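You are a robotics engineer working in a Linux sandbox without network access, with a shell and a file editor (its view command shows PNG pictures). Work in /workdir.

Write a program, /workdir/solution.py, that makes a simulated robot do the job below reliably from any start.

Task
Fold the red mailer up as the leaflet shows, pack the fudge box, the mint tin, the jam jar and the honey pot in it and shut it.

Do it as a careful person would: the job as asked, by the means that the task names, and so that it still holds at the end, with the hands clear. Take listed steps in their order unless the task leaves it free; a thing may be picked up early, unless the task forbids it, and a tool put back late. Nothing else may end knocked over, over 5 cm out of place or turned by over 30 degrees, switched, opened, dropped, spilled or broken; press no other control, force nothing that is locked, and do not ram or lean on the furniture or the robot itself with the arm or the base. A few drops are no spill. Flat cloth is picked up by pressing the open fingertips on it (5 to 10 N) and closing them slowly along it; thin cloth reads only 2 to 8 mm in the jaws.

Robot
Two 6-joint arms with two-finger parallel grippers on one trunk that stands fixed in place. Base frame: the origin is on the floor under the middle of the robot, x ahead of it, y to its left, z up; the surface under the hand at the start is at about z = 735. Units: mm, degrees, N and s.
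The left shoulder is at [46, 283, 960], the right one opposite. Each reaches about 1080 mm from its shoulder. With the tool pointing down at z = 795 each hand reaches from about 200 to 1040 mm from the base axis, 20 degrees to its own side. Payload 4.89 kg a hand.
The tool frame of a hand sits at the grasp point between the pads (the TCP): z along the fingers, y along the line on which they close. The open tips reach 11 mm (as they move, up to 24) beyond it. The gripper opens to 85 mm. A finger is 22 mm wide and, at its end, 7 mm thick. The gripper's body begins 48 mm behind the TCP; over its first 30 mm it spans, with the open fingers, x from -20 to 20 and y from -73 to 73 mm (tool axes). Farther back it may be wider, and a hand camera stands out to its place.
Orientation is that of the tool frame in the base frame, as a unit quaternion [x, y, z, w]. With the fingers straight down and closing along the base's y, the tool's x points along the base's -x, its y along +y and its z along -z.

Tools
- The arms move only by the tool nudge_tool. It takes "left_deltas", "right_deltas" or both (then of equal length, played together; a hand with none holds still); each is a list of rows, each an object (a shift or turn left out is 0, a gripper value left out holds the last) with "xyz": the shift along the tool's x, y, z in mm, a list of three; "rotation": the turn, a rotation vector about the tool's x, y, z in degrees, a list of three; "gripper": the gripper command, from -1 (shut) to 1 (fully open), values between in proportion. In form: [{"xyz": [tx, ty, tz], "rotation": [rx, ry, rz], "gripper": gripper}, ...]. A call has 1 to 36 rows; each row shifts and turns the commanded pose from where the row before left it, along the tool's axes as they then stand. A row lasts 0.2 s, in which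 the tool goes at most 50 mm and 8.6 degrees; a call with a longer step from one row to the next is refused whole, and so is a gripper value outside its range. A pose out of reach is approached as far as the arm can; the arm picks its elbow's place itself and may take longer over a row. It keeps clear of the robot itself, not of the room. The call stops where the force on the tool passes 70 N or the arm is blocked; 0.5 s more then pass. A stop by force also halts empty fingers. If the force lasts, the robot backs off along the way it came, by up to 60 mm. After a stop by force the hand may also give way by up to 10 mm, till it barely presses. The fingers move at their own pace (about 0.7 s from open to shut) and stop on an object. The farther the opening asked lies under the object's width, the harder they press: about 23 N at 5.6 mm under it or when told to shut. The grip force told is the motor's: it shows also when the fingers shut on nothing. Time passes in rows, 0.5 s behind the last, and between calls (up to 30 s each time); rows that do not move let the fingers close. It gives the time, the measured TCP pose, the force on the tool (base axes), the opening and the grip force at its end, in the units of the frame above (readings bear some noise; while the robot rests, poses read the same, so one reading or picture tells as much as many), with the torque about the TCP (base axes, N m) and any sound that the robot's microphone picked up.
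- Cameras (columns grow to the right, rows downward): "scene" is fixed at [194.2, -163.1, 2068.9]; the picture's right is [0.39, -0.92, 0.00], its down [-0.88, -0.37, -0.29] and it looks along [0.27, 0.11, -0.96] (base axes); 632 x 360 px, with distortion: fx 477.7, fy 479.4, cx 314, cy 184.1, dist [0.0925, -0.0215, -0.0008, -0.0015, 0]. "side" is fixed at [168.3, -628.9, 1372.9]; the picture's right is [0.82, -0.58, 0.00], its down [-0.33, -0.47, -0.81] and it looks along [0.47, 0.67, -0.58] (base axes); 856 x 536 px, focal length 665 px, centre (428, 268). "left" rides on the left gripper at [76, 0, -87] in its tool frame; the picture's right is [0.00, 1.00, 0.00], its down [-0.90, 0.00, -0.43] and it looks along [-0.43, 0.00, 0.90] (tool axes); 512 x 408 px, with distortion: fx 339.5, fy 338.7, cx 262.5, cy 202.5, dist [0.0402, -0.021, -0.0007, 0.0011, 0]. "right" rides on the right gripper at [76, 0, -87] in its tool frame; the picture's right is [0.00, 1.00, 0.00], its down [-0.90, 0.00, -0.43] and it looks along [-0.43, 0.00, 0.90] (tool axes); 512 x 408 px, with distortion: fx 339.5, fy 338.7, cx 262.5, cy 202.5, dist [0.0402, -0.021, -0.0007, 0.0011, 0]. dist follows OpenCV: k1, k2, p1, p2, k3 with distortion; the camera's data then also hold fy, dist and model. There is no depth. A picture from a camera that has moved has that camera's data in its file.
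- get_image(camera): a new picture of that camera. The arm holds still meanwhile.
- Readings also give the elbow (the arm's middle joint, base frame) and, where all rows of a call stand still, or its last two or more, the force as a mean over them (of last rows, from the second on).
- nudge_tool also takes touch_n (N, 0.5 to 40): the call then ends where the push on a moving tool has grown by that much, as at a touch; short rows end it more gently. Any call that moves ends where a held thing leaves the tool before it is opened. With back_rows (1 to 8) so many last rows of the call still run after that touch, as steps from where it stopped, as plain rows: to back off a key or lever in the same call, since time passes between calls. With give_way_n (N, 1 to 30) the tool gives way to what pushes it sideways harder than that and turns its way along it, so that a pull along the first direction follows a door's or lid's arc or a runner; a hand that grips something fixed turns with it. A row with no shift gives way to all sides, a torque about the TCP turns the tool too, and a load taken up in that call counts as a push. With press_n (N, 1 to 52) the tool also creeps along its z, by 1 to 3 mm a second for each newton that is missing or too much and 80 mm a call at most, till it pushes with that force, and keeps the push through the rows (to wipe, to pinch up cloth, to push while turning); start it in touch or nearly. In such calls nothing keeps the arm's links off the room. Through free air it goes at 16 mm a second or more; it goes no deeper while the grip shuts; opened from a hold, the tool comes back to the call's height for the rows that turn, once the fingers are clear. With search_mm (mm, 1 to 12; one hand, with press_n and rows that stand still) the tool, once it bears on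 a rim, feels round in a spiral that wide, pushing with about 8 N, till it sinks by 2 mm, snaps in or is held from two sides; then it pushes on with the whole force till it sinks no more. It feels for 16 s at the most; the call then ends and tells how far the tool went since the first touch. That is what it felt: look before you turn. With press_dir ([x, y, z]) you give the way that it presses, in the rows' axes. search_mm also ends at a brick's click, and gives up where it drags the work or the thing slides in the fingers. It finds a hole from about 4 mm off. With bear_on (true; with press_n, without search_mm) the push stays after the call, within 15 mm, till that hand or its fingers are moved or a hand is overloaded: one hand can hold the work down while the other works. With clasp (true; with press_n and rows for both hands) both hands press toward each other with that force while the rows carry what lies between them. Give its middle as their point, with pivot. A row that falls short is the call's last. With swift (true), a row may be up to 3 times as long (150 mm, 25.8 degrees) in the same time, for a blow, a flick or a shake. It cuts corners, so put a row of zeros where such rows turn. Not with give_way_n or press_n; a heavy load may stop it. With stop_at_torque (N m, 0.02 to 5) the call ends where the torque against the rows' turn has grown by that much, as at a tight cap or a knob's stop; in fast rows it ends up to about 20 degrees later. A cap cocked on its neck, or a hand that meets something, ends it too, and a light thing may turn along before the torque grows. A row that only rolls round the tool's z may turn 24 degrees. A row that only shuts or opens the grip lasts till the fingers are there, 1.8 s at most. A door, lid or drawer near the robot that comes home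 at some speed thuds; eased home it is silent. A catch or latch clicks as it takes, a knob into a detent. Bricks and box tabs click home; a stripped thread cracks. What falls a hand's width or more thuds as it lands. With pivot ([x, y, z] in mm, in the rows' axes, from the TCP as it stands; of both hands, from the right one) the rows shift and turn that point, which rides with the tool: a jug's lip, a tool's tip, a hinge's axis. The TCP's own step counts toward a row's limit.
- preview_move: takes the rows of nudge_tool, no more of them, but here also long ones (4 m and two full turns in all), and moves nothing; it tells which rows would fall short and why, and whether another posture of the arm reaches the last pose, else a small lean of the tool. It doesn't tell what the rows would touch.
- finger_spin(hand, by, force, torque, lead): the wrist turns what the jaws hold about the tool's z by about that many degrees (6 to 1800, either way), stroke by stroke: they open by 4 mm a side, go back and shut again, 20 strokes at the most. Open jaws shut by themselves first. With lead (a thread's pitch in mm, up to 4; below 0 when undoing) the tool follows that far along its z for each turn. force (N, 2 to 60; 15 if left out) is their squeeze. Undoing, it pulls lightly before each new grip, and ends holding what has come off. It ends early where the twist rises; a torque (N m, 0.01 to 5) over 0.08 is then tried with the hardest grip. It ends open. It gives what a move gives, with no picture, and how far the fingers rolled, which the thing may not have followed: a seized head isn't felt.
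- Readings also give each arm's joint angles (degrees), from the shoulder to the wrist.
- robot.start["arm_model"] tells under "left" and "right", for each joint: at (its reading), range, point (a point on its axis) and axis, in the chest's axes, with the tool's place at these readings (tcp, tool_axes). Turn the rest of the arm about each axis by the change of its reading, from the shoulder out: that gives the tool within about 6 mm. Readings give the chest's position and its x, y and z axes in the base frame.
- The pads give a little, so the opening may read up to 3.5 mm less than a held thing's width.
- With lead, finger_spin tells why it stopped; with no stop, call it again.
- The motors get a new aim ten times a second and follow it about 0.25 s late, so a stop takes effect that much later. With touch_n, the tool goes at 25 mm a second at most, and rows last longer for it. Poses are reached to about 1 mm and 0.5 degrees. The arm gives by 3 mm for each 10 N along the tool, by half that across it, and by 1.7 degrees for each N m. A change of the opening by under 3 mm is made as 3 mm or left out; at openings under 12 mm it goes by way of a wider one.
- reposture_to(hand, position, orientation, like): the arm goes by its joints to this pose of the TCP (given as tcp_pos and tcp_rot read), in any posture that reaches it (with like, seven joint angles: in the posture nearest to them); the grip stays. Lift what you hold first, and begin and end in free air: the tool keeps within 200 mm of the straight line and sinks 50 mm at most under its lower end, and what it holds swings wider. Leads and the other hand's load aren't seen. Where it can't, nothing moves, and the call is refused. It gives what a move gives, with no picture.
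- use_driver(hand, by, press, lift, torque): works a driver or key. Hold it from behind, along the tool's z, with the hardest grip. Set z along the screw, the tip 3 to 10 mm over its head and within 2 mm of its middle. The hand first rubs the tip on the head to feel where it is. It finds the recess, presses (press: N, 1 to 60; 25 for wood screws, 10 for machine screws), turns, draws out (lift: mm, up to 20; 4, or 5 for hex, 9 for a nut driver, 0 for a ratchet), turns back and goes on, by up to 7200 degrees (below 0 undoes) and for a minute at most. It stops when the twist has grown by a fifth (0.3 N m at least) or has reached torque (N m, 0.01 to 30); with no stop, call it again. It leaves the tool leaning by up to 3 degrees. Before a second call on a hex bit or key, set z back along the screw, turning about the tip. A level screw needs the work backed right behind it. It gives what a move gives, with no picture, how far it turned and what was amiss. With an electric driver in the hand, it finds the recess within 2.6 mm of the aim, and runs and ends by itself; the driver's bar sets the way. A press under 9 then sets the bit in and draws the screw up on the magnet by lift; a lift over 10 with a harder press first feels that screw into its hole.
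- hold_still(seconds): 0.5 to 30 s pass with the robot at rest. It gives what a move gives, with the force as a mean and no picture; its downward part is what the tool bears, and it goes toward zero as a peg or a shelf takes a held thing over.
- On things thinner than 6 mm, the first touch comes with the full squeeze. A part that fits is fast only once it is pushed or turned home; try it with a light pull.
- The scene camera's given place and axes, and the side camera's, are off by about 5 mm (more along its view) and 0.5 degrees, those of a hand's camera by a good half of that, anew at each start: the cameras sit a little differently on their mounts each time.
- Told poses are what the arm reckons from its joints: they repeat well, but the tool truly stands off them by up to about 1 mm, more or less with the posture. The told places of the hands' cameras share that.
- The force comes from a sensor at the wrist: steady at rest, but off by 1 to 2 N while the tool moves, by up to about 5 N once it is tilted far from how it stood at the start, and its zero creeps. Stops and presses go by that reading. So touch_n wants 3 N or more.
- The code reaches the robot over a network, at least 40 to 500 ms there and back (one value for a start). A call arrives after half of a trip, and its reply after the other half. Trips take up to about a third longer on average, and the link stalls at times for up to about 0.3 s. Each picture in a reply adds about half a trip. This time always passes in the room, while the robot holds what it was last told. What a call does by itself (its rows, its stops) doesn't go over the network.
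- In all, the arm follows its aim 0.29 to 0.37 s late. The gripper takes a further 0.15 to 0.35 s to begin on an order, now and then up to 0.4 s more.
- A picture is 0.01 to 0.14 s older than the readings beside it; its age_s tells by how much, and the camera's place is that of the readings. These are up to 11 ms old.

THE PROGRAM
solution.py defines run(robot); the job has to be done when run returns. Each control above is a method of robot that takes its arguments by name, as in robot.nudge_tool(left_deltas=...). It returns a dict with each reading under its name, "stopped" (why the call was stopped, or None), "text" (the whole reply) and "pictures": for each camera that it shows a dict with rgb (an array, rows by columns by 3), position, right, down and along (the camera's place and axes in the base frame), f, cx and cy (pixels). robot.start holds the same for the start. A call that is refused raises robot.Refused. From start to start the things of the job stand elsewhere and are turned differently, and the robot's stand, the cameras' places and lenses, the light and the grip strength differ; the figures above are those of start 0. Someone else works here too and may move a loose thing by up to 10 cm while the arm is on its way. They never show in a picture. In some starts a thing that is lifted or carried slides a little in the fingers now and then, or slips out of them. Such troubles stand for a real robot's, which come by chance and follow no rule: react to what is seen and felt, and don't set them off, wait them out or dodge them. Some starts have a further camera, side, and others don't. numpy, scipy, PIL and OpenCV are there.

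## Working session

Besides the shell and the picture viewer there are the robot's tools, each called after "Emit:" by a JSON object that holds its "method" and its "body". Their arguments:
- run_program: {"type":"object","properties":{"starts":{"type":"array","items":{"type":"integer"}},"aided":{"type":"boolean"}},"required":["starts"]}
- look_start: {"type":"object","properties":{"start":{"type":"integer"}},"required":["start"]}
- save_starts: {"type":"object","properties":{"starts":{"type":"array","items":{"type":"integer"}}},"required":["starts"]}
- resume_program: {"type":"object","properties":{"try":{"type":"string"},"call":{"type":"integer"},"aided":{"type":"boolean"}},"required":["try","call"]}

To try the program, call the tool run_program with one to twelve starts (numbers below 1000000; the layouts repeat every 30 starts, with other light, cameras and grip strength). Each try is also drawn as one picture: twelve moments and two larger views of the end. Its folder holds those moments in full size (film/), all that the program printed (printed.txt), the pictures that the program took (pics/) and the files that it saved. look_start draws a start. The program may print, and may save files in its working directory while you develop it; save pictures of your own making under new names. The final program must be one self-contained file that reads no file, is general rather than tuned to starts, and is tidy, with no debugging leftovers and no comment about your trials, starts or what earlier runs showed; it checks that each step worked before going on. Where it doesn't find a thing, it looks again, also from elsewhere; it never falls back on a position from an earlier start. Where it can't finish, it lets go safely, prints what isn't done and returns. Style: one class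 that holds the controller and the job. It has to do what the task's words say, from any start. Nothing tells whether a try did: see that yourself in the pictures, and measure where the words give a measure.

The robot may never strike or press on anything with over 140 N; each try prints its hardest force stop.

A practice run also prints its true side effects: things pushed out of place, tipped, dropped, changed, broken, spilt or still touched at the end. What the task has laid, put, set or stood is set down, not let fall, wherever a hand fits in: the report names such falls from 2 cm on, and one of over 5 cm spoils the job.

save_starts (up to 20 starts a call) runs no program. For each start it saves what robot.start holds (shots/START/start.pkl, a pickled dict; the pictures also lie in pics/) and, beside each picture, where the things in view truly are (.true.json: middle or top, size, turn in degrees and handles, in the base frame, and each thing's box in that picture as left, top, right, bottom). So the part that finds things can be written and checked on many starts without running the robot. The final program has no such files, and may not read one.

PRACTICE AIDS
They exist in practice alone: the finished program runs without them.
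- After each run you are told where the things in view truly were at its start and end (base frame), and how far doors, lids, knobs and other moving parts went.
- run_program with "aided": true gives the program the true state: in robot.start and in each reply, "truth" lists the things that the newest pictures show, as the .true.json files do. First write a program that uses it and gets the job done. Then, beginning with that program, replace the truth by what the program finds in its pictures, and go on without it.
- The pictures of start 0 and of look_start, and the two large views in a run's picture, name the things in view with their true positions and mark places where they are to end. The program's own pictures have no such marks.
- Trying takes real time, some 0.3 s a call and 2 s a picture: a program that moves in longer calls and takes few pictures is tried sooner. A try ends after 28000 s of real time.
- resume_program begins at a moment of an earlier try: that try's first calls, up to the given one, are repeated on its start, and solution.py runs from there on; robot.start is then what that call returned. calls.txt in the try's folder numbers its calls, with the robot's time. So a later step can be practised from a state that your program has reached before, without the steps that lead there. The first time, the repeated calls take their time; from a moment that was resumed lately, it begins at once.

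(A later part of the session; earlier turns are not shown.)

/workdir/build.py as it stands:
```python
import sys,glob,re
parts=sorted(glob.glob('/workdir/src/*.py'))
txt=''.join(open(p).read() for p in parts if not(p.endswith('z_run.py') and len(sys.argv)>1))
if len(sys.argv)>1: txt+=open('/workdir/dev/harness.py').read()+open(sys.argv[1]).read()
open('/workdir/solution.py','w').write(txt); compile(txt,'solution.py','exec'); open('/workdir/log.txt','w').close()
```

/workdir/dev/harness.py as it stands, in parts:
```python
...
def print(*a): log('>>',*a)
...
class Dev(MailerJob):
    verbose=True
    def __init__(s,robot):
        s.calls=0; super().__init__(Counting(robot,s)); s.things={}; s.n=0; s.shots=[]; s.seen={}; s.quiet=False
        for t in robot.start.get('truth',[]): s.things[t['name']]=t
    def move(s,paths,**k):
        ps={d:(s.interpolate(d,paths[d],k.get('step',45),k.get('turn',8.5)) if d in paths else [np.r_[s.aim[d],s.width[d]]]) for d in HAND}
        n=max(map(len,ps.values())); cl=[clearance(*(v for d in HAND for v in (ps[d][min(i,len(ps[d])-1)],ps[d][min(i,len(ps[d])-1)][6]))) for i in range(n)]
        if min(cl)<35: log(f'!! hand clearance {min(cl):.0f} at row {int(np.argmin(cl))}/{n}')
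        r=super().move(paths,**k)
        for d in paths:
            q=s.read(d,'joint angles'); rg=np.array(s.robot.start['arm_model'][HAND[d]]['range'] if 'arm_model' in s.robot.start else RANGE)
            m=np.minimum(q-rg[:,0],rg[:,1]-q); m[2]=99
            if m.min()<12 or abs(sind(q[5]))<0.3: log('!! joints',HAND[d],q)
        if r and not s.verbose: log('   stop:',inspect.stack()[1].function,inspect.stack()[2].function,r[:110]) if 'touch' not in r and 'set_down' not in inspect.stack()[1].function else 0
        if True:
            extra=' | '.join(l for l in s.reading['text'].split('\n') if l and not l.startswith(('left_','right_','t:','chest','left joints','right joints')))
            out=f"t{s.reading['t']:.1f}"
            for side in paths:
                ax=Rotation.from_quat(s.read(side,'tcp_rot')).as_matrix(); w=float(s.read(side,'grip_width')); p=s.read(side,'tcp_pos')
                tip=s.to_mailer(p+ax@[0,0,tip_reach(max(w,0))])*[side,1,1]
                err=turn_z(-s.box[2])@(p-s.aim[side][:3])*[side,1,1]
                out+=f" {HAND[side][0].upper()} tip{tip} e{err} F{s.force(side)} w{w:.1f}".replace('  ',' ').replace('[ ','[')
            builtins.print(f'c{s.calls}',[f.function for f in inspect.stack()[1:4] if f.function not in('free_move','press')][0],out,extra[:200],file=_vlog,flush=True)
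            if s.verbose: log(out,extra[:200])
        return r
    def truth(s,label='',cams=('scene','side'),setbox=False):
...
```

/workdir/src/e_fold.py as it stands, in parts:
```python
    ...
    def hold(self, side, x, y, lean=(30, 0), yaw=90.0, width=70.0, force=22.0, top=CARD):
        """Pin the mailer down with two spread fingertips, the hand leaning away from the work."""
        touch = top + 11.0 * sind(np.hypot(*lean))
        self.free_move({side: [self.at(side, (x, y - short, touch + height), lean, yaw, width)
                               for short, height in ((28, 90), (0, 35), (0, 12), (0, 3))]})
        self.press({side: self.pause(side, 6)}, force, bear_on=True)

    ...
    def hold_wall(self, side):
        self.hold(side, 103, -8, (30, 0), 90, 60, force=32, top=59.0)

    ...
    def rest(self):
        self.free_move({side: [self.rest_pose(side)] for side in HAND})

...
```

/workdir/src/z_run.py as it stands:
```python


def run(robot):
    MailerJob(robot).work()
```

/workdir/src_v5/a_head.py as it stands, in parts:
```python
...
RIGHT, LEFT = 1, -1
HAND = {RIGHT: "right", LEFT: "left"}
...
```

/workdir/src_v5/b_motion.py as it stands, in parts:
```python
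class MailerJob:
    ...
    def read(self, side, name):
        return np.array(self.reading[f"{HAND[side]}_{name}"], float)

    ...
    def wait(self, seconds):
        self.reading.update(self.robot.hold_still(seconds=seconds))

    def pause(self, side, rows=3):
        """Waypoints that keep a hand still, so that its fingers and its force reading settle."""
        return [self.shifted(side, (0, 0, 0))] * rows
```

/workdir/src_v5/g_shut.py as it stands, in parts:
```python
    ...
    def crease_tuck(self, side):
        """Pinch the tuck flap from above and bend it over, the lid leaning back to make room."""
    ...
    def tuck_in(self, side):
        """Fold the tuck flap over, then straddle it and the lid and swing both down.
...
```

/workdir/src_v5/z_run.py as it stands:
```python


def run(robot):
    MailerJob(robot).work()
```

```bash
cd /workdir && grep -n '^c3[6-9]\|^c4[0-3]' runs/066_start145/moves.txt | cut -d: -f2- | cut -c1-190 | sed -n 3,46p; echo; grep -A22 'inspect:fold_wing' runs/066_start133/moves.txt | tail -22 | head -14| cut -c1-150
```

```text
c38 look t68.3 L tip[188. -111.1 175.6] e[-1.  0.2 -0.2] F[-0.1 0. -0.4] w85.2 
c40 look t72.4 L tip[223.6 -119.4  81.1] e[-0.7 0.4 -0.4] F[-0.1 0.1 0.2] w85.2 
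c42 pick t73.6 L tip[223.6 -119.3  65.8] e[-0.7 0.5 0.3] F[-0.5 0.2 0.6] w85.2 
c43 pick t75.7 L tip[223.7 -120.  31.3] e[-0.5 -0.2 -0.2] F[-0.6 0.  0.9] w85.2 
c360 look t800.5 R tip[187.4 -3.1 358.1] e[-0.4 0.1 0.4] F[-0.5 -0.3 -0.7] w85.2 L tip[186.7 -26.7 358.4] e[-1.2 0.1 0.7] F[-0.5 -0.3 -0.3] w85.2 
c363 rest t805.0 R tip[210.3 -10.2 150.5] e[0.4 -0.2 0.5] F[-0.5 -0.5 -0.3] w40.0 L tip[208.6 -9.7 151.2] e[-1.4 0.2 1.2] F[-0.7 0.  0.7] w40.0 
c364 hold t808.2 R tip[103.3 -8.  68.4] e[0.3 -0.  0.9] F[-0.8 -0.4 0.1] w60.0 
c365 hold t810.8 R tip[103.9 -7.4 60.4] e[0. 0. 0.] F[0.2 -2.3 29.2] w64.8 
c366 crease_tuck t814.2 L tip[33.7 59.3 217.8] e[-1.3 -0.4 0.6] F[-0.5 -0.5 0.7] w80.0 
c367 crease_tuck t816.3 L tip[33.9 59.7 207. ] e[-1.1 -0.6 1.1] F[0.8 -0.1 0. ] w2.8 
c368 crease_tuck t820.5 L tip[33.6 95.8 182.9] e[-0. 0. 0.] F[0.4 -2.3 1.2] w3.2 stopped in row 12 (right hand): the held thing left the tool; the commanded pose is now the measured one
c370 crease_tuck t826.5 L tip[36.8 26. 191.1] e[1.5 1.4 -0.1] F[4.7 -0.2 1.2] w3.2 
c371 crease_tuck t829.2 L tip[34.9 25. 276.1] e[-0.2 0.6 -0.7] F[-0.1 -0.4 -1.2] w40.0 
c372 tuck_in t831.0 L tip[14.9 59.3 226.3] e[0.1 0.9 -0.7] F[-0. -0.1 0.4] w42.8 
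c373 tuck_in t833.3 L tip[14.9 41.8 168.4] e[-0.  0.3 0.6] F[1.5 -0.7 5.2] w43.6 
c374 tuck_in t839.8 L tip[14.8 -35.5 92.4] e[-1.9 3.5 13.5] F[-1.5 10.1 30.9] w52.0 
c376 tuck_in t843.6 L tip[15. -43.  70.8] e[0.1 3. 4.6] F[0.  1.8 10.9] w44.4 
c378 tuck_in t849.5 L tip[15.4 -44.2 136.5] e[0.5 2. 0.5] F[-0.2 -0.4 -0.4] w43.2 
c379 press_lid t853.0 L tip[10.2 -41.8 110.2] e[0.2 0.3 0.2] F[-0.6 -0.2 1.2] w60.0 
c380 press_lid t855.6 L tip[13.1 -41.4 70.4] e[2.6 0.6 6.3] F[8.6 -2.1 16.8] w64.8 
c382 let_go t865.0 L tip[210.6 -9.9 150.7] e[0.5 0.1 0.6] F[-0.5 0.1 0. ] w40.8 
c383 let_go t868.1 R tip[207.9 -11.2 126.2] e[-2.6 -1.1 -23.7] F[-0.9 0.2 -0.8] w40.0 
c384 look t871.1 R tip[297.4  3.7 213. ] e[0.5 0. -0. ] F[-1.6 0.6 0.2] w85.2 L tip[296.4 -33. 213.5] e[-0.5 0.5 0.5] F[-0.4 1.1 -0.6] w85.2 
c387 rest t876.5 R tip[210.2 -9.9 150.4] e[0.2 -0.  0.4] F[0.1 -0.4 -0.7] w39.6 L tip[209.8 -9.2 150.8] e[-0.2 0.9 0.7] F[-0. -0.2 0.8] w40.4 
c388 hold t879.7 R tip[103.6 -8.5 67.7] e[0.6 -0.5 0. ] F[-1.1 0.  0.9] w60.8 
c389 hold t882.3 R tip[105.  -6.7 59.8] e[0. 0. 0.] F[0.5 -2. 27.1] w65.2 
c390 reopen_lid t885.9 L tip[34.5 -113.3 100.4] e[-0.6 0.3 -0.1] F[-0.8 -0.3 0.2] w0.0 
c392 reopen_lid t892.1 L tip[34.8 74.3 204.5] e[-0.2 0.4 -0.1] F[-0.3 -0.5 0.3] w0.0 
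c394 reopen_lid t897.4 L tip[35.4 -11.9 267.9] e[0.4 -0. -0.1] F[-0.2 -0.3 0. ] w0.0 
c395 tuck_in t898.8 L tip[14.7 58.7 227.3] e[-0.1 0.3 0.2] F[-0.1 0.1 0.4] w43.6 
c396 tuck_in t901.2 L tip[14.3 43.6 183.7] e[-1.1 1.5 12.6] F[-3.2 -0.2 24.6] w61.2 
c398 tuck_in t908.1 L tip[16.2 -39.  77.8] e[-0.2 -0.2 0.4] F[-0.6 -1.5 0.7] w44.0 
c399 tuck_in t910.5 L tip[14.9 -45.6 66.8] e[-0.2 0.4 0.8] F[-0.4 -1.5 2.6] w43.2 
c401 tuck_in t916.4 L tip[15. -45.5 135.9] e[0.  0.5 -0.2] F[-0.1 0.2 0.1] w43.6 
c402 press_lid t919.8 L tip[9.6 -41.5 109.9] e[-0.6 0.5 -0.1] F[-0. -0.1 0.5] w60.4 
c403 press_lid t922.1 L tip[9.6 -41.5 63. ] e[-0.5 0.5 -0.1] F[-0.5 0.  1.1] w60.4 
c405 let_go t931.5 L tip[209.9 -9.6 149.6] e[-0.1 0.4 -0.5] F[-0.6 -0.2 0.7] w40.4 
c406 let_go t934.6 R tip[207.3 -11.4 127.1] e[-3.  -1.4 -22.9] F[-0.4 -0.5 -1. ] w40.4 
c407 look t937.6 R tip[297.2  2.6 212.6] e[0.3 0.2 -0.2] F[-1.8 -0.  0.3] w84.8 L tip[296.5 -31.2 213.3] e[-0.3 1.2 0.4] F[-0.7 0.9 -0.2] w84.8 
c410 rest t945.1 R tip[210.5 -9.2 149.6] e[0.4 0.7 -0.5] F[0.3 -0.9 -0.7] w40.8 L tip[209.9 -9.9 149.9] e[-0.1 0.1 -0.2] F[0.2 -0.2 0.5] w40.4 
c411 hold t948.3 R tip[103.9 -7.1 67.3] e[0.7 1. -0.4] F[-1.4 0. -0.4] w60.8 
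c412 hold t950.3 R tip[104.6 -6.2 60. ] e[0. 0. 0.] F[1. -1.9 28.3] w64.8 
c413 reopen_lid t954.9 L tip[34. -37. 117.5] e[-1. -0.6 1.1] F[-1.7 -1.2 2.5] w0.0 
c414 reopen_lid t958.8 L tip[34.2 41.5 148.6] e[-0.9 -0.6 1.1] F[0. -1.4 2.3] w0.0 

c345 rest t785.9 R tip[210.5 -10.2 150.2] e[0.6 -0.2 0.2] F[-0.5 0.8 0.5] w40.0 L tip[209.8 -9.7 149.2] e[-0.2 0.3 -0.8] F[0.8 -0.4 1.1] w39.6 
c346 hold t789.0 R tip[102.8 -8.1 68.6] e[-0.2 -0.1 1.1] F[-0.4 0.3 0.2] w59.9 
c347 hold t791.6 R tip[103.1 -8.  61.6] e[0. 0. 0.] F[0.5 -2.7 31.7] w62.5 
c348 crease_tuck t795.0 L tip[34.3 58.7 216.6] e[-0.7 -1. -0.5] F[-0.2 0.  1. ] w79.6 
c349 crease_tuck t797.1 L tip[34.  60.3 206.1] e[-0.9 0.  0.2] F[-2.3 0.2 3.7] w2.9 
c350 crease_tuck t800.3 L tip[34.2 95.5 180.3] e[-0.7 -1.3 3.4] F[1. -0.5 11. ] w2.9 
c352 crease_tuck t806.4 L tip[34.5 23.9 191.4] e[-0.5 -0.7 0.4] F[1.7 0.5 5.3] w2.9 
c353 crease_tuck t809.1 L tip[34.5 23.8 276.8] e[-0.6 -0.7 -0.1] F[-0.3 0.2 1.5] w40.0 
c354 tuck_in t810.9 L tip[13.9 58.5 227.2] e[-0.9 0.  0.2] F[0.1 -0.3 1.2] w42.8 
c355 tuck_in t813.3 L tip[14.2 40.8 169.6] e[-0.6 -0.7 1.9] F[0.5 -1.  5.1] w43.2 
c356 tuck_in t818.9 L tip[15.4 -38.9 80.8] e[-1. -0.1 3.3] F[0.5 -0.6 10.2] w44.5 
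c357 tuck_in t821.2 L tip[14.4 -46.6 67.3] e[-0.6 -0.6 1.3] F[-0.3 -0.5 3.2] w43.2 
c359 tuck_in t827.5 L tip[14.4 -46.8 135.8] e[-0.6 -0.8 -0.1] F[0.2 -0.  1.3] w42.8 
!! c359 shut_lid > g
```

```bash
cd /workdir && python3 - <<'EOF'
import re,glob,numpy as np
for d in sorted(glob.glob('runs/06[36]_start*')):
    L=open(d+'/moves.txt').read().split('\n'); box=None; hold=None; out=[]
    for l in L:
        m=re.search(r'hold t\S+ ([RL]) tip\[\s*(\S+)\s+(\S+)\s+(\S+?)\s*\] e\[0\. 0\. 0\.\] F\[\s*(\S+)\s+(\S+)\s+(\S+?)\s*\] w(\S+)',l)
        if m and float(m[4])>40: hold=m
        m=re.search(r'inspect:(\w+) box\[\s*(\S+)\s+(\S+)\s+(\S+?)\s*\]',l)
        if m:
            b=np.array([float(m[i]) for i in (2,3,4)])
            if hold: 
                dd=b-box; out.append(f"{m[1][-4:]}{hold[1]} z{float(hold[4]):.0f} w{float(hold[8]):.0f} Fx{float(hold[5]):.0f} d({-dd[1]:.0f},{dd[0]:.0f},{dd[2]:.0f})")
            box=b; hold=None
    print(d[5:].replace('_start','/'),' | '.join(out))
EOF
cat dev/state.py; grep -n ' 80[0-9]\.. s\| 81[0-9]\.. s' runs/066_start145/calls.txt
```

```text
063/62 wingR z61 w52 Fx8 d(-1,0,0) | _lidR z62 w61 Fx1 d(-2,1,-0)
063/64 wingR z62 w63 Fx0 d(-1,0,0) | _lidR z62 w63 Fx-0 d(-2,1,-0)
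063/72 wingR z62 w63 Fx1 d(0,0,0) | _lidR z62 w64 Fx1 d(-1,1,0)
063/75 wingR z61 w64 Fx1 d(-0,0,0) | _lidR z60 w64 Fx1 d(-2,2,0)
063/77 wingR z62 w63 Fx0 d(1,0,0) | _lidR z61 w62 Fx1 d(-1,2,-0)
063/79 wingR z62 w62 Fx2 d(-1,0,0) | _lidR z61 w62 Fx1 d(-1,1,-0)
063/81 wingR z61 w61 Fx0 d(-0,0,0) | _lidR z61 w62 Fx2 d(-1,1,0)
063/82 wingR z59 w64 Fx3 d(-8,11,-8) | _lidR z60 w61 Fx3 d(-5,2,0)
063/84 wingR z62 w62 Fx-0 d(-1,0,0) | _lidR z61 w62 Fx0 d(-2,2,0)
063/85 
063/86 wingR z62 w63 Fx-1 d(0,0,0) | _lidR z62 w63 Fx0 d(-1,1,0)
063/88 wingR z62 w63 Fx1 d(-1,0,0) | _lidR z62 w63 Fx0 d(-10,-9,4)
066/120 
066/121 
066/122 wingR z62 w62 Fx-1 d(0,0,0) | _lidR z61 w63 Fx-3 d(-0,2,0)
066/123 wingR z61 w62 Fx-1 d(-0,0,0) | _lidR z62 w63 Fx-1 d(-0,1,0)
066/124 wingR z62 w62 Fx2 d(-0,0,0) | _lidR z61 w62 Fx2 d(-2,1,-0)
066/126 wingR z63 w63 Fx-0 d(-0,0,0) | _lidR z62 w63 Fx1 d(-1,1,0)
066/129 wingR z63 w63 Fx-2 d(0,0,0) | _lidR z62 w62 Fx-0 d(-1,1,0)
066/130 wingR z62 w63 Fx-0 d(0,0,0) | _lidR z62 w63 Fx1 d(-2,1,0)
066/132 wingR z63 w62 Fx3 d(0,1,0) | _lidR z62 w62 Fx3 d(-1,-1,0) | _lidR z63 w63 Fx2 d(0,1,0)
066/133 wingR z63 w62 Fx0 d(-0,0,0) | _lidR z62 w62 Fx0 d(-4,1,-0)
066/143 
066/145 wingR z61 w65 Fx0 d(-1,0,0) | _lidR z60 w65 Fx0 d(-6,5,0) | _lidR z60 w65 Fx0 d(1,58,-8) | _lidR z60 w65 Fx1 d(-0,26,-6)
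"""state.py run_start time : python text that restores the job's state as of the first look at or after that robot time"""
import pickle,sys,numpy as np
S=pickle.load(open(f'runs/{sys.argv[1]}/shots.pkl','rb')); s=[s for s in S if s['t']>=float(sys.argv[2])][0]
print(f"    j.box=np.array({s['box'].round(2).tolist()}); j.angles={ {k:round(float(v),1) for k,v in s['angles'].items()} }")
print(f"    j.mounts={{k:np.array(v) for k,v in { {k:v.round(3).tolist() for k,v in s['mounts'].items()} }.items()}}")
360:360 800.5 s nudge_tool
361:361 800.6 s get_image
362:362 800.8 s get_image
363:363 805.0 s nudge_tool
364:364 808.2 s nudge_tool
365:365 810.8 s nudge_tool
366:366 814.2 s nudge_tool
367:367 816.3 s nudge_tool
```

```bash
cd /workdir && python3 - <<'EOF'
t=open('dev/harness.py').read()
t=t.replace("            for side in paths:\n                ax=","            for side in (HAND if s.both else paths):\n                ax=").replace("    verbose=True\n","    verbose=True; both=False\n")
open('dev/harness.py','w').write(t)
EOF
cat > dev/x11.py <<EOF
def state145(j):
$(python3 dev/state.py 066_start145 860)
EOF
cat >> dev/x11.py <<'EOF'
def where(j,label):
    keep=j.box.copy(); j.quiet=True; j.truth(label,cams=('scene',)); j.box=keep
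def experiment(j):
    state145(j); j.both=True; j.verbose=True
    j.rest(); where(j,'before'); j.hold_wall(RIGHT); where(j,'held')
    for _ in range(2): j.wait(3.0); j.move({LEFT:j.pause(LEFT,1)})
    m=j.move
    def chunks(paths,**k):
        (d,p),=paths.items()
        if len(p)<8: return m(paths,**k)
        for i in range(0,len(p),4): r=m({d:p[i:i+4]},**k)
        return r
    j.move=chunks
    j.crease_tuck(LEFT); where(j,'creased')
    j.tuck_in(LEFT); where(j,'tucked')
EOF
head -3 dev/x11.py | cut -c1-400; python3 build.py dev/x11.py
```

```text
def state145(j):
    j.box=np.array([495.06, -72.74, -93.58]); j.angles={'base': 0.0, 'front': 89.8, 'back': 88.3, 'lid': 0.8, 'tuck': 3.1, ('front ear', 1): 85.8, ('front ear', -1): 84.9, ('back ear', 1): 92.8, ('back ear', -1): 93.5, ('wing', 1): 91.8, ('wing', -1): 92.1, ('outer', 1): 89.0, ('outer', -1): 88.5, ('top', 1): 94.4, ('top', -1): 95.7, ('inner', 1): 91.2, ('inner', -1): 90.6}
    j.mounts={k:np.array(v) for k,v in {'right': [-1.137, -0.355, 0.063, 0.149, -0.39, 0.168], 'left': [2.448, -0.161, -3.131, -0.061, -0.491, 0.239]}.items()}
```

Emit:
{"method": "resume_program", "body": {"try": "066_start145", "call": 362, "aided": true}}

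```text
start 145: the program ran to its end; ended at 865 s after 33 calls; force stops 0; side effects: gift box right side is still touched; picture: runs/067_start145/film.png
truly, at the start (base frame, mm): red mailer middle [426.0, -87.0, 736.0], turned -104.0 degrees; fudge box middle [613.0, -439.0, 746.0], turned 48.0 degrees; red mailer inside top [430.0, -88.0, 738.0], turned -104.0 degrees; mint tin middle [496.0, -324.0, 747.0], turned 178.0 degrees; jam jar middle [363.0, 159.0, 753.0], turned 170.0 degrees; honey pot middle [412.0, 335.0, 753.0], turned -172.0 degrees; red mailer left lid wing middle [632.0, -24.0, 736.0], turned to 0.0 degrees (shut 90.0, open 0.0); red mailer left back ear middle [544.0, 10.0, 736.0], turned to 0.0 degrees (shut 90.0, open 0.0); red mailer left inner wall middle [474.0, 107.0, 736.0], turned to 0.0 degrees (shut 90.0, open 0.0); red mailer left wall top middle [465.0, 73.0, 736.0], turned to 0.0 degrees (shut 90.0, open 0.0); red mailer right lid wing middle [579.0, -238.0, 736.0], turned to 0.0 degrees (shut 90.0, open 0.0); red mailer right back ear middle [486.0, -228.0, 736.0], turned to 0.0 degrees (shut 90.0, open 0.0); red mailer left outer wall middle [457.0, 40.0, 736.0], turned to 0.0 degrees (shut 90.0, open 0.0); red mailer right inner wall middle [378.0, -280.0, 736.0], turned to 0.0 degrees (shut 90.0, open 0.0); red mailer right wall top middle [386.0, -247.0, 736.0], turned to 0.0 degrees (shut 90.0, open 0.0); red mailer right outer wall middle [395.0, -213.0, 736.0], turned to 0.0 degrees (shut 90.0, open 0.0)
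truly, at the end (base frame, mm): red mailer middle [502.0, -66.0, 736.0], turned -94.0 degrees; fudge box middle [474.0, -82.0, 749.0], turned 87.0 degrees; red mailer inside top [506.0, -66.0, 738.0], turned -94.0 degrees; mint tin middle [532.0, -42.0, 750.0], turned 131.0 degrees; jam jar middle [531.0, -102.0, 756.0], turned 167.0 degrees; honey pot middle [481.0, -20.0, 756.0], turned -174.0 degrees; red mailer right outer wall middle [495.0, -164.0, 768.0], turned to 89.6 degrees (shut 90.0, open 0.0); red mailer right wall top middle [495.0, -161.0, 799.0], turned to 90.6 degrees (shut 90.0, open 0.0); red mailer tuck flap middle [438.0, -62.0, 864.0], turned to 48.6 degrees (shut 90.0, open 0.0); red mailer right inner wall middle [496.0, -157.0, 768.0], turned to 88.8 degrees (shut 90.0, open 0.0); red mailer right front ear middle [462.0, -159.0, 766.0], turned to 89.6 degrees (shut 90.0, open 0.0); red mailer right lid wing middle [493.0, -152.0, 816.0], turned to 92.3 degrees (shut 90.0, open 0.0); red mailer right back ear middle [529.0, -163.0, 766.0], turned to 89.6 degrees (shut 90.0, open 0.0); red mailer lid middle [513.0, -67.0, 835.0], turned to 52.8 degrees (shut 90.0, open 0.0); red mailer left lid wing middle [504.0, 20.0, 816.0], turned to 93.2 degrees (shut 90.0, open 0.0); red mailer front wall middle [441.0, -62.0, 768.0], turned to 90.9 degrees (shut 90.0, open 0.0)
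truly, parts that move: red mailer left lid wing turns from 90 (shut) to 0 (open) degrees: 0 at the start, -1.6 to 161.5 on the way, 93.2 at the end; red mailer left back ear turns from 90 (shut) to 0 (open) degrees: 0 at the start, -45.5 to 163.3 on the way, 89.8 at the end; red mailer left inner wall turns from 90 (shut) to 0 (open) degrees: 0 at the start, 0 to 139.1 on the way, 94.9 at the end; red mailer left wall top turns from 90 (shut) to 0 (open) degrees: 0 at the start, -0.6 to 87.7 on the way, 83.8 at the end; red mailer right lid wing turns from 90 (shut) to 0 (open) degrees: 0 at the start, 0 to 159.6 on the way, 92.3 at the end; red mailer right back ear turns from 90 (shut) to 0 (open) degrees: 0 at the start, -45.5 to 163.9 on the way, 89.6 at the end; red mailer left outer wall turns from 90 (shut) to 0 (open) degrees: 0 at the start, -3.2 to 90.5 on the way, 89.6 at the end; red mailer right inner wall turns from 90 (shut) to 0 (open) degrees: 0 at the start, 0 to 138.1 on the way, 88.8 at the end
```

```bash
cd /workdir && cut -c1-215 runs/067_start145/moves.txt | grep -v '^t8' | sed 's/  */ /g'
```

```text
----------- 15:14:01
c1 rest t802.8 R tip[209.4 -9.8 149.7] e[-0.4 0.3 -0.3] F[-0.7 -0. -0.6] w40.0 L tip[209.5 -9.6 150.5] e[-0.5 0.4 0.5] F[0.2 0.3 1.1] w40.0 
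== before [496.0, -72.0, 736.0] -94.0 tilt 0 lFE=90 lI=95 lW=93 lO=90 lT=84 rFE=90 rI=87 rW=92 rO=90 rT=92
c3 hold t806.2 R tip[102.4 -7.5 67.3] e[-0.6 0.5 -0.2] F[-1.5 0. 0.1] w60.0 L tip[209.7 -9.8 150.5] e[-0.4 0.2 0.5] F[-0.4 -0.7 0.8] w40.0 
c4 hold t808.8 R tip[103. -6.4 60.7] e[0. 0. 0.] F[0.5 -1.8 27.9] w64.3 L tip[209.8 -10.3 150.6] e[-0.2 -0.3 0.6] F[-0.1 0. 0.3] w40.0 
== held [496.0, -72.0, 736.0] -94.0 tilt 0 BW=90 FW=90 lW=93 rBE=90 rFE=90 rI=87 rW=92 rO=90 rT=92
c7 experiment t813.5 R tip[103.9 -6.4 59.7] e[0.7 -0.1 -1.4] F[1.2 -1.9 31.4] w66.0 L tip[209.8 -10.4 150.7] e[-0.2 -0.4 0.7] F[-0.4 -0.2 0.4] w40.0 
c9 experiment t818.0 R tip[103.9 -6.3 59.6] e[0.7 0. -1.5] F[1.2 -1.7 31.2] w66.0 L tip[209.8 -10.3 150.7] e[-0.2 -0.3 0.7] F[-0.6 0.1 0.5] w40.0 
c10 chunks t822.1 R tip[104.2 -6.2 59.1] e[0.8 0.1 -2.3] F[2. -3. 30.1] w67.2 L tip[34.1 59.1 218. ] e[-0.8 -0.7 0.8] F[0.1 -0.6 0.2] w80.0 
c11 chunks t824.3 R tip[104.2 -6.1 59.1] e[0.8 0.2 -2.3] F[1.8 -3.1 30.5] w67.2 L tip[34.4 59.7 206.7] e[-0.7 -0.8 0.8] F[1. -0.2 0. ] w2.8 
c12 chunks t826.8 R tip[104.9 -6.5 57.9] e[1.3 -0.2 -3.8] F[5.5 -3. 30.1] w68.4 L tip[34.6 71.1 203.4] e[-0.3 -1.8 1.6] F[2.1 -1.9 2.8] w2.8 
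c13 chunks t829.3 R tip[103.3 -7.5 35.5] e[0.5 -1.2 -24.2] F[1.5 -0.2 2.2] w60.4 L tip[34.5 81.9 196. ] e[-0. 0. 0.] F[1.2 -2.3 0.3] w3.2 stopped in row 4 (right hand): the held thing left the tool; the commanded po
c14 chunks t830.9 R tip[103.5 -7.6 35.3] e[0.8 -1.4 -24.3] F[1.8 -0.3 2.2] w60.0 L tip[34.2 98.1 182. ] e[-0.8 1.1 4.8] F[-3.4 -0.5 10.7] w3.2 
c16 chunks t836.0 R tip[103.3 -8.2 33.8] e[0.5 -1.9 -25.7] F[2.4 -1.6 -0.6] w59.6 L tip[36.1 62.6 190.9] e[0.9 0.8 0.9] F[4.4 -0.7 4.1] w3.2 
c17 chunks t837.6 R tip[103.7 -8.1 33.6] e[0.9 -1.7 -25.9] F[4.2 -1.3 -1.2] w59.6 L tip[37. 26. 191.1] e[1.6 1.4 -0.1] F[4. 0.1 1.4] w3.2 
c18 chunks t840.4 R tip[102.1 -7.3 34.2] e[-0.5 -0.9 -25.2] F[-0.6 -0.5 -0.5] w58.9 L tip[35.3 24.8 276. ] e[0.2 0.3 -0.9] F[-0.5 -0.5 -0.9] w40.0 
== creased [502.0, -66.0, 736.0] -94.0 tilt 0 BW=91 FW=90 rBE=90 rFE=90 rI=88 rW=92 rO=90 rT=92 TUCK=53
c20 chunks t842.3 R tip[102.2 -7.1 34.2] e[-0.4 -0.8 -25.2] F[-0.8 -0.2 -0.2] w58.9 L tip[14.9 59.3 226.2] e[0.1 0.9 -0.8] F[-0.3 0.5 1. ] w42.8 
c21 chunks t843.8 R tip[102.1 -7.3 34.2] e[-0.5 -0.9 -25.2] F[-0.4 -0.1 -0.2] w58.9 L tip[14.3 47.4 189.4] e[-0.5 0.6 0.8] F[-0.5 0.1 3.5] w43.2 
c22 chunks t845.4 R tip[102.1 -7.3 34.2] e[-0.5 -1. -25.2] F[-0.5 -0.2 -0.3] w58.9 L tip[14.4 42.7 168.5] e[-0.5 1.1 0.7] F[-0.5 -0.9 5.2] w43.6 
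c23 chunks t846.9 R tip[102.1 -7.3 34.2] e[-0.5 -0.9 -25.2] F[-0.6 -0.1 -0.4] w58.9 L tip[14.4 21.5 157.4] e[-0.5 1.2 0.1] F[0.4 1. 3. ] w44.0 
c24 chunks t848.5 R tip[102.1 -7.4 34.2] e[-0.5 -1. -25.2] F[-0.7 -0.2 0. ] w58.9 L tip[14.6 4.6 146.4] e[-0.6 1. 1. ] F[0.3 0.8 4.9] w44.8 
c25 chunks t850.1 R tip[102.1 -7.4 34.2] e[-0.5 -1. -25.2] F[-0.6 -0.1 -0.2] w58.9 L tip[14.6 -10.6 131.6] e[-0.9 0.4 0.5] F[-0.3 -0.7 3.5] w44.4 
c26 chunks t851.6 R tip[102.1 -7.4 34.2] e[-0.5 -1. -25.2] F[-0.9 -0.3 -0.5] w58.9 L tip[15.1 -22.2 115. ] e[-0.8 0.2 0.4] F[-1.4 -1.7 3.6] w44.8 
c27 chunks t853.2 R tip[102.1 -7.4 34.2] e[-0.5 -1. -25.2] F[-0.6 -0.1 -0.2] w58.9 L tip[15.2 -30. 96.7] e[-0.9 0. 0.2] F[0.4 -0. 2.6] w44.8 
c28 chunks t855.5 R tip[102.1 -7.4 34.3] e[-0.5 -1.1 -25.1] F[-0.9 -0.4 -0.4] w58.9 L tip[14.9 -34.3 92.4] e[-1.7 4.6 13.4] F[-1.5 9.4 30.1] w52.0 
c30 chunks t859.2 R tip[102.1 -7.2 34.3] e[-0.5 -0.9 -25.1] F[-0.6 -0.4 -0.2] w58.9 L tip[15.3 -44.3 70.9] e[0.3 1.8 4.7] F[0.8 1.8 11.5] w44.8 
c32 chunks t865.1 R tip[102.1 -7.3 34.2] e[-0.5 -0.9 -25.2] F[-0.3 -0. -0.4] w58.9 L tip[15.7 -44.4 136. ] e[0.7 1.9 -0. ] F[-0.5 0.4 0. ] w43.6 
== tucked [502.0, -66.0, 736.0] -94.0 tilt 0 FW=91 lW=93 LID=53 rBE=90 rFE=90 rI=89 rW=92 rO=90 rT=91 TUCK=49
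real 96 robot 865
```

```bash
cd /workdir && ls && ls src dev && wc -l src/* && cat src/g_shut.py src/h_job.py
```

```text
build.py
dev
lg.sh
log.txt
m0.png
m1.png
m2.png
mont.py
mosaic_clean.png
moves.txt
mylog.txt
pics
runs
shots
solution.py
src
src_v1
src_v2
src_v3
src_v4
src_v5
start0
v0.png
v1.png
dev:
__pycache__
col.py
ends.py
f2.py
fake.py
final_064.py
harness.py
lib.py
mont58.py
pre_tidy.py
sheet.py
shots.py
state.py
sub.py
top.py
util.py
v1.py
v2.py
v3.py
v4.py
x0.py
x1.py
x10.py
x11.py
x2.py
x3.py
x4.py
x5.py
x6.py
x7.py
x8.py
x9.py

src:
a_head.py
a_vision.py
b_motion.py
d_look.py
d_slide.py
e_fold.py
f_pack.py
g_shut.py
h_job.py
z_run.py
  149 src/a_head.py
  230 src/a_vision.py
  155 src/b_motion.py
  133 src/d_look.py
  103 src/d_slide.py
  284 src/e_fold.py
  123 src/f_pack.py
   88 src/g_shut.py
   72 src/h_job.py
    4 src/z_run.py
 1341 total

    # ---------------------------------------------------------------- shutting

    def fold_wing(self, side):
        """Sweep the shut fingertips round the wing's crease, low down, where they hardly bend the lid."""
        def behind(turn, gap=0.0, out=0.0, up=0.0):
            off = CARD / 2 + FINGER * abs(sind(turn)) + 11.0 * abs(cosd(turn)) + gap
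            radius = np.interp(turn, [0, 90], [42, 38])
            point = (87.0 + radius * cosd(turn) + off * sind(turn) + out,
                     HALF_DEPTH - radius * sind(turn) + off * cosd(turn), 118.0 + up)
            return self.at(side, point, (np.interp(turn, [20, 120], [45, 15]), np.interp(turn, [0, 90], [0, -18])))

        self.rest()
        self.hold_wall(-side)
        self.free_move({side: [behind(-25, 12, 65, 40), behind(-25, 12, 50), behind(-25, 12)]})
        self.move({side: [behind(turn) for turn in np.linspace(-20, 170, 20)]})
        self.wait(4.0)
        self.free_move({side: [behind(turn) for turn in (150, 130, 110, 85)]
                        + [behind(85, 10, 40, 30), self.rest_pose(side)]})
        self.let_go(-side)

    def crease_tuck(self, side):
        """Pinch the tuck flap from above and bend it over, the lid leaning back to make room."""
        def pinch(lid, tuck, width=0.0, out=0.0):
            turns, lengths = np.array([lid, lid + tuck]), np.array([119.5, 22.0 + out])
            point = (35, HALF_DEPTH - lengths @ sind(turns), 64.5 + lengths @ cosd(turns))
            return np.r_[self.at(side, point, (0, -lid - tuck), 90)[:9], width]

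        self.free_move({side: [self.at(side, (190, 30, 265), (0, 0), 90, 80), pinch(0, 3, 80, 50), pinch(0, 3, 80)]})
        self.move({side: [pinch(0, 3)] * 2})
        self.move({side: [pinch(-0.28 * tuck, tuck) for tuck in range(12, 101, 8)]}, carrying=True)
        self.wait(3.0)
        self.move({side: [pinch(-28 + 4.5 * k, 100 - 5 * k) for k in range(1, 9)]}, carrying=True)
        self.free_move({side: [pinch(2, 58, 40)] * 4 + [pinch(2, 58, 40, 50), pinch(-4, 30, 40, 80)]})

    def tuck_in(self, side):
        """Fold the tuck flap over, then straddle it and the lid and swing both down.

        Once the flap is in the box, the finger on the lid goes on alone.
        """
        def straddle(lid, tuck, width=43.0, out=0.0):
            lean = np.interp(lid, [0, 20, 73], [-3, 0, 36])
            turns = np.array([lid, lid + tuck, lid + tuck - 90.0, lean])
            lengths = np.array([119.5, (43.0 * cosd(lid - lean) - 2.0) / sind(112), CARD / 2, out])
            point = (15, HALF_DEPTH - lengths @ sind(turns), 64.5 + lengths @ cosd(turns))
            return self.at(side, point, (12, -lean), 90, width, 1, FINGER if lid + tuck < 90 + lean else 0.0)

        def bearing(lid, lean, up=0.0):
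            point = (15, HALF_DEPTH - 86.0 * sind(lid), 66.0 + 86.0 * cosd(lid) + up)
            return self.at(side, point, (12, -lean), 90, 43, -1)

        self.free_move({side: [straddle(0, 50, out=45), straddle(0, 50, out=15)]})
        self.move({side: [straddle(0, tuck) for tuck in (50, 60, 72, 84, 96, 104, 112, 112)]})
        self.move({side: [straddle(lid, np.interp(lid, [62, 73], [112, 104])) for lid in np.linspace(4, 73, 24)]})
        self.move({side: [bearing(*stage) for stage in ((74, 30), (76, 22), (79, 10), (84, 0), (90, 0))]}, step=5.0)
        self.wait(4.0)
        self.free_move({side: [bearing(90, 0, height) for height in (15, 70)]})

    def press_lid(self, side):
        self.free_move({side: [self.at(side, (10, -42, height), (8, 0), 0, 60) for height in (150, 110)]})
        self.move({side: [self.at(side, (10, -42, 63), (8, 0), 0, 60)]}, step=6.0)
        self.wait(6.0)
        self.let_go(side)

    def reopen_lid(self, side):
        """Push a lid whose tuck flap missed the box back upright, by the flap's edge."""
        def push(lid, out=0.0, up=-22.0):
            turns, lengths = np.array([lid, lid + self.angles["tuck"]]), np.array([119.5, 57.0])
            point = (35, HALF_DEPTH - lengths @ sind(turns), 64.5 + lengths @ cosd(turns))
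            return self.against(side, point, -90, out, up)

        lid = self.angles["lid"]
        self.free_move({side: [self.at(side, (190, -90, 220), (0, 0), 90), push(lid, 15, 70), push(lid, 15)]})
        self.move({side: [push(angle) for angle in np.linspace(lid, -22, 16)]})
        self.wait(3.0)
        self.free_move({side: [push(-10), push(5, 10), push(5, 10, 50)]})

    def shut_lid(self):
        self.rest()
        self.hold_wall(RIGHT)
        if self.angles["lid"] < 62.0 or self.angles["tuck"] < 75.0:
            if self.angles["lid"] > 15.0:
                self.reopen_lid(LEFT)
            if self.angles["tuck"] < 30.0:
                self.crease_tuck(LEFT)
            self.tuck_in(LEFT)
        self.press_lid(LEFT)
        self.let_go(RIGHT)

    # ---------------------------------------------------------------- the job

    def back_off(self):
        """Open the fingers a little, draw both hands back and up, and take them to their own sides."""
        for side in HAND:
            self.take_aim_from_reading(side)
            self.width[side] = min(self.read(side, "grip_width") + 12.0, 85.0)
        with suppress(Trouble):
            self.free_move({side: self.pause(side, 4) + [np.r_[self.aim[side], 0, 0, 45, self.width[side]]]
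                            for side in HAND}, step=15.0)
        with suppress(Trouble):
            self.free_move({side: [self.raised(side, 275.0)] for side in HAND}, step=30.0)
        with suppress(Trouble):
            self.free_move({side: [self.overview(side)] for side in HAND})

    def attempt(self, action, *arguments):
        """Run an action; if it runs into trouble, get the hands clear so that the result can be looked at."""
        try:
            action(*arguments)
        except Trouble as trouble:
            print(f"Backing off: {trouble}")
            self.back_off()

    def achieve(self, wanted, action, *arguments, tilt=25.0):
        """Do a folding step, look at the result, and repeat it until the folds stand within their `wanted` ranges."""
        for _ in range(3):
            self.attempt(action, *arguments)
            self.inspect(wanted, tilt)
            if all(low <= self.angles[name] <= high for name, (low, high) in wanted.items()):
                return
        raise Trouble("the card did not stay folded")

    def fold_long_walls(self):
        upright, flat = (68.0, 108.0), (-45.0, 30.0)
        back_ears, front_ears = ({(ear, side): flat for side in HAND} for ear in ("back ear", "front ear"))
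        self.achieve({"back": upright, "lid": (-20, 20), "tuck": (-20, 70), **back_ears}, self.fold_back_wall)
        self.achieve({"front": upright, **front_ears}, self.fold_front_wall)
        self.push_back()

    def fold_all_ears(self):
        for side in (RIGHT, LEFT):
            self.achieve({(ear, side): (70, 120) for ear in ("back ear", "front ear")}, self.fold_ears, side)

    def fold_side_walls(self):
        for side in (LEFT, RIGHT):
            rolled = {("outer", side): (80, 100), ("top", side): (65, 115), ("inner", side): (65, 115)}
            self.achieve(rolled, self.fold_side, side)

    def shut(self):
        self.inspect({})
        for side in (RIGHT, LEFT):
            self.achieve({("wing", side): (70, 115)}, self.fold_wing, side)
        # Seen from low down, a lid that is not quite shut stands out above the walls.
        self.achieve({"lid": (85, 125), "tuck": (75, 105)}, self.shut_lid, tilt=55.0)

    def work(self):
        steps = [("finding the mailer and the treats", self.find_things),
                 ("lining the blank up", self.line_up_blank),
                 ("folding up the back and front walls", self.fold_long_walls),
                 ("folding the ears in", self.fold_all_ears),
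                 ("rolling the side walls", self.fold_side_walls),
                 ("packing the treats", self.pack),
                 ("shutting the lid", self.shut)]
        for number, (_, step) in enumerate(steps):
            try:
                step()
            except (Trouble, self.robot.Refused) as trouble:
                print(f"Stopped: {trouble}. Not done: {'; '.join(what for what, _ in steps[number:])}.")
                self.back_off()
                return
        print("The mailer is folded, packed and shut.")
```

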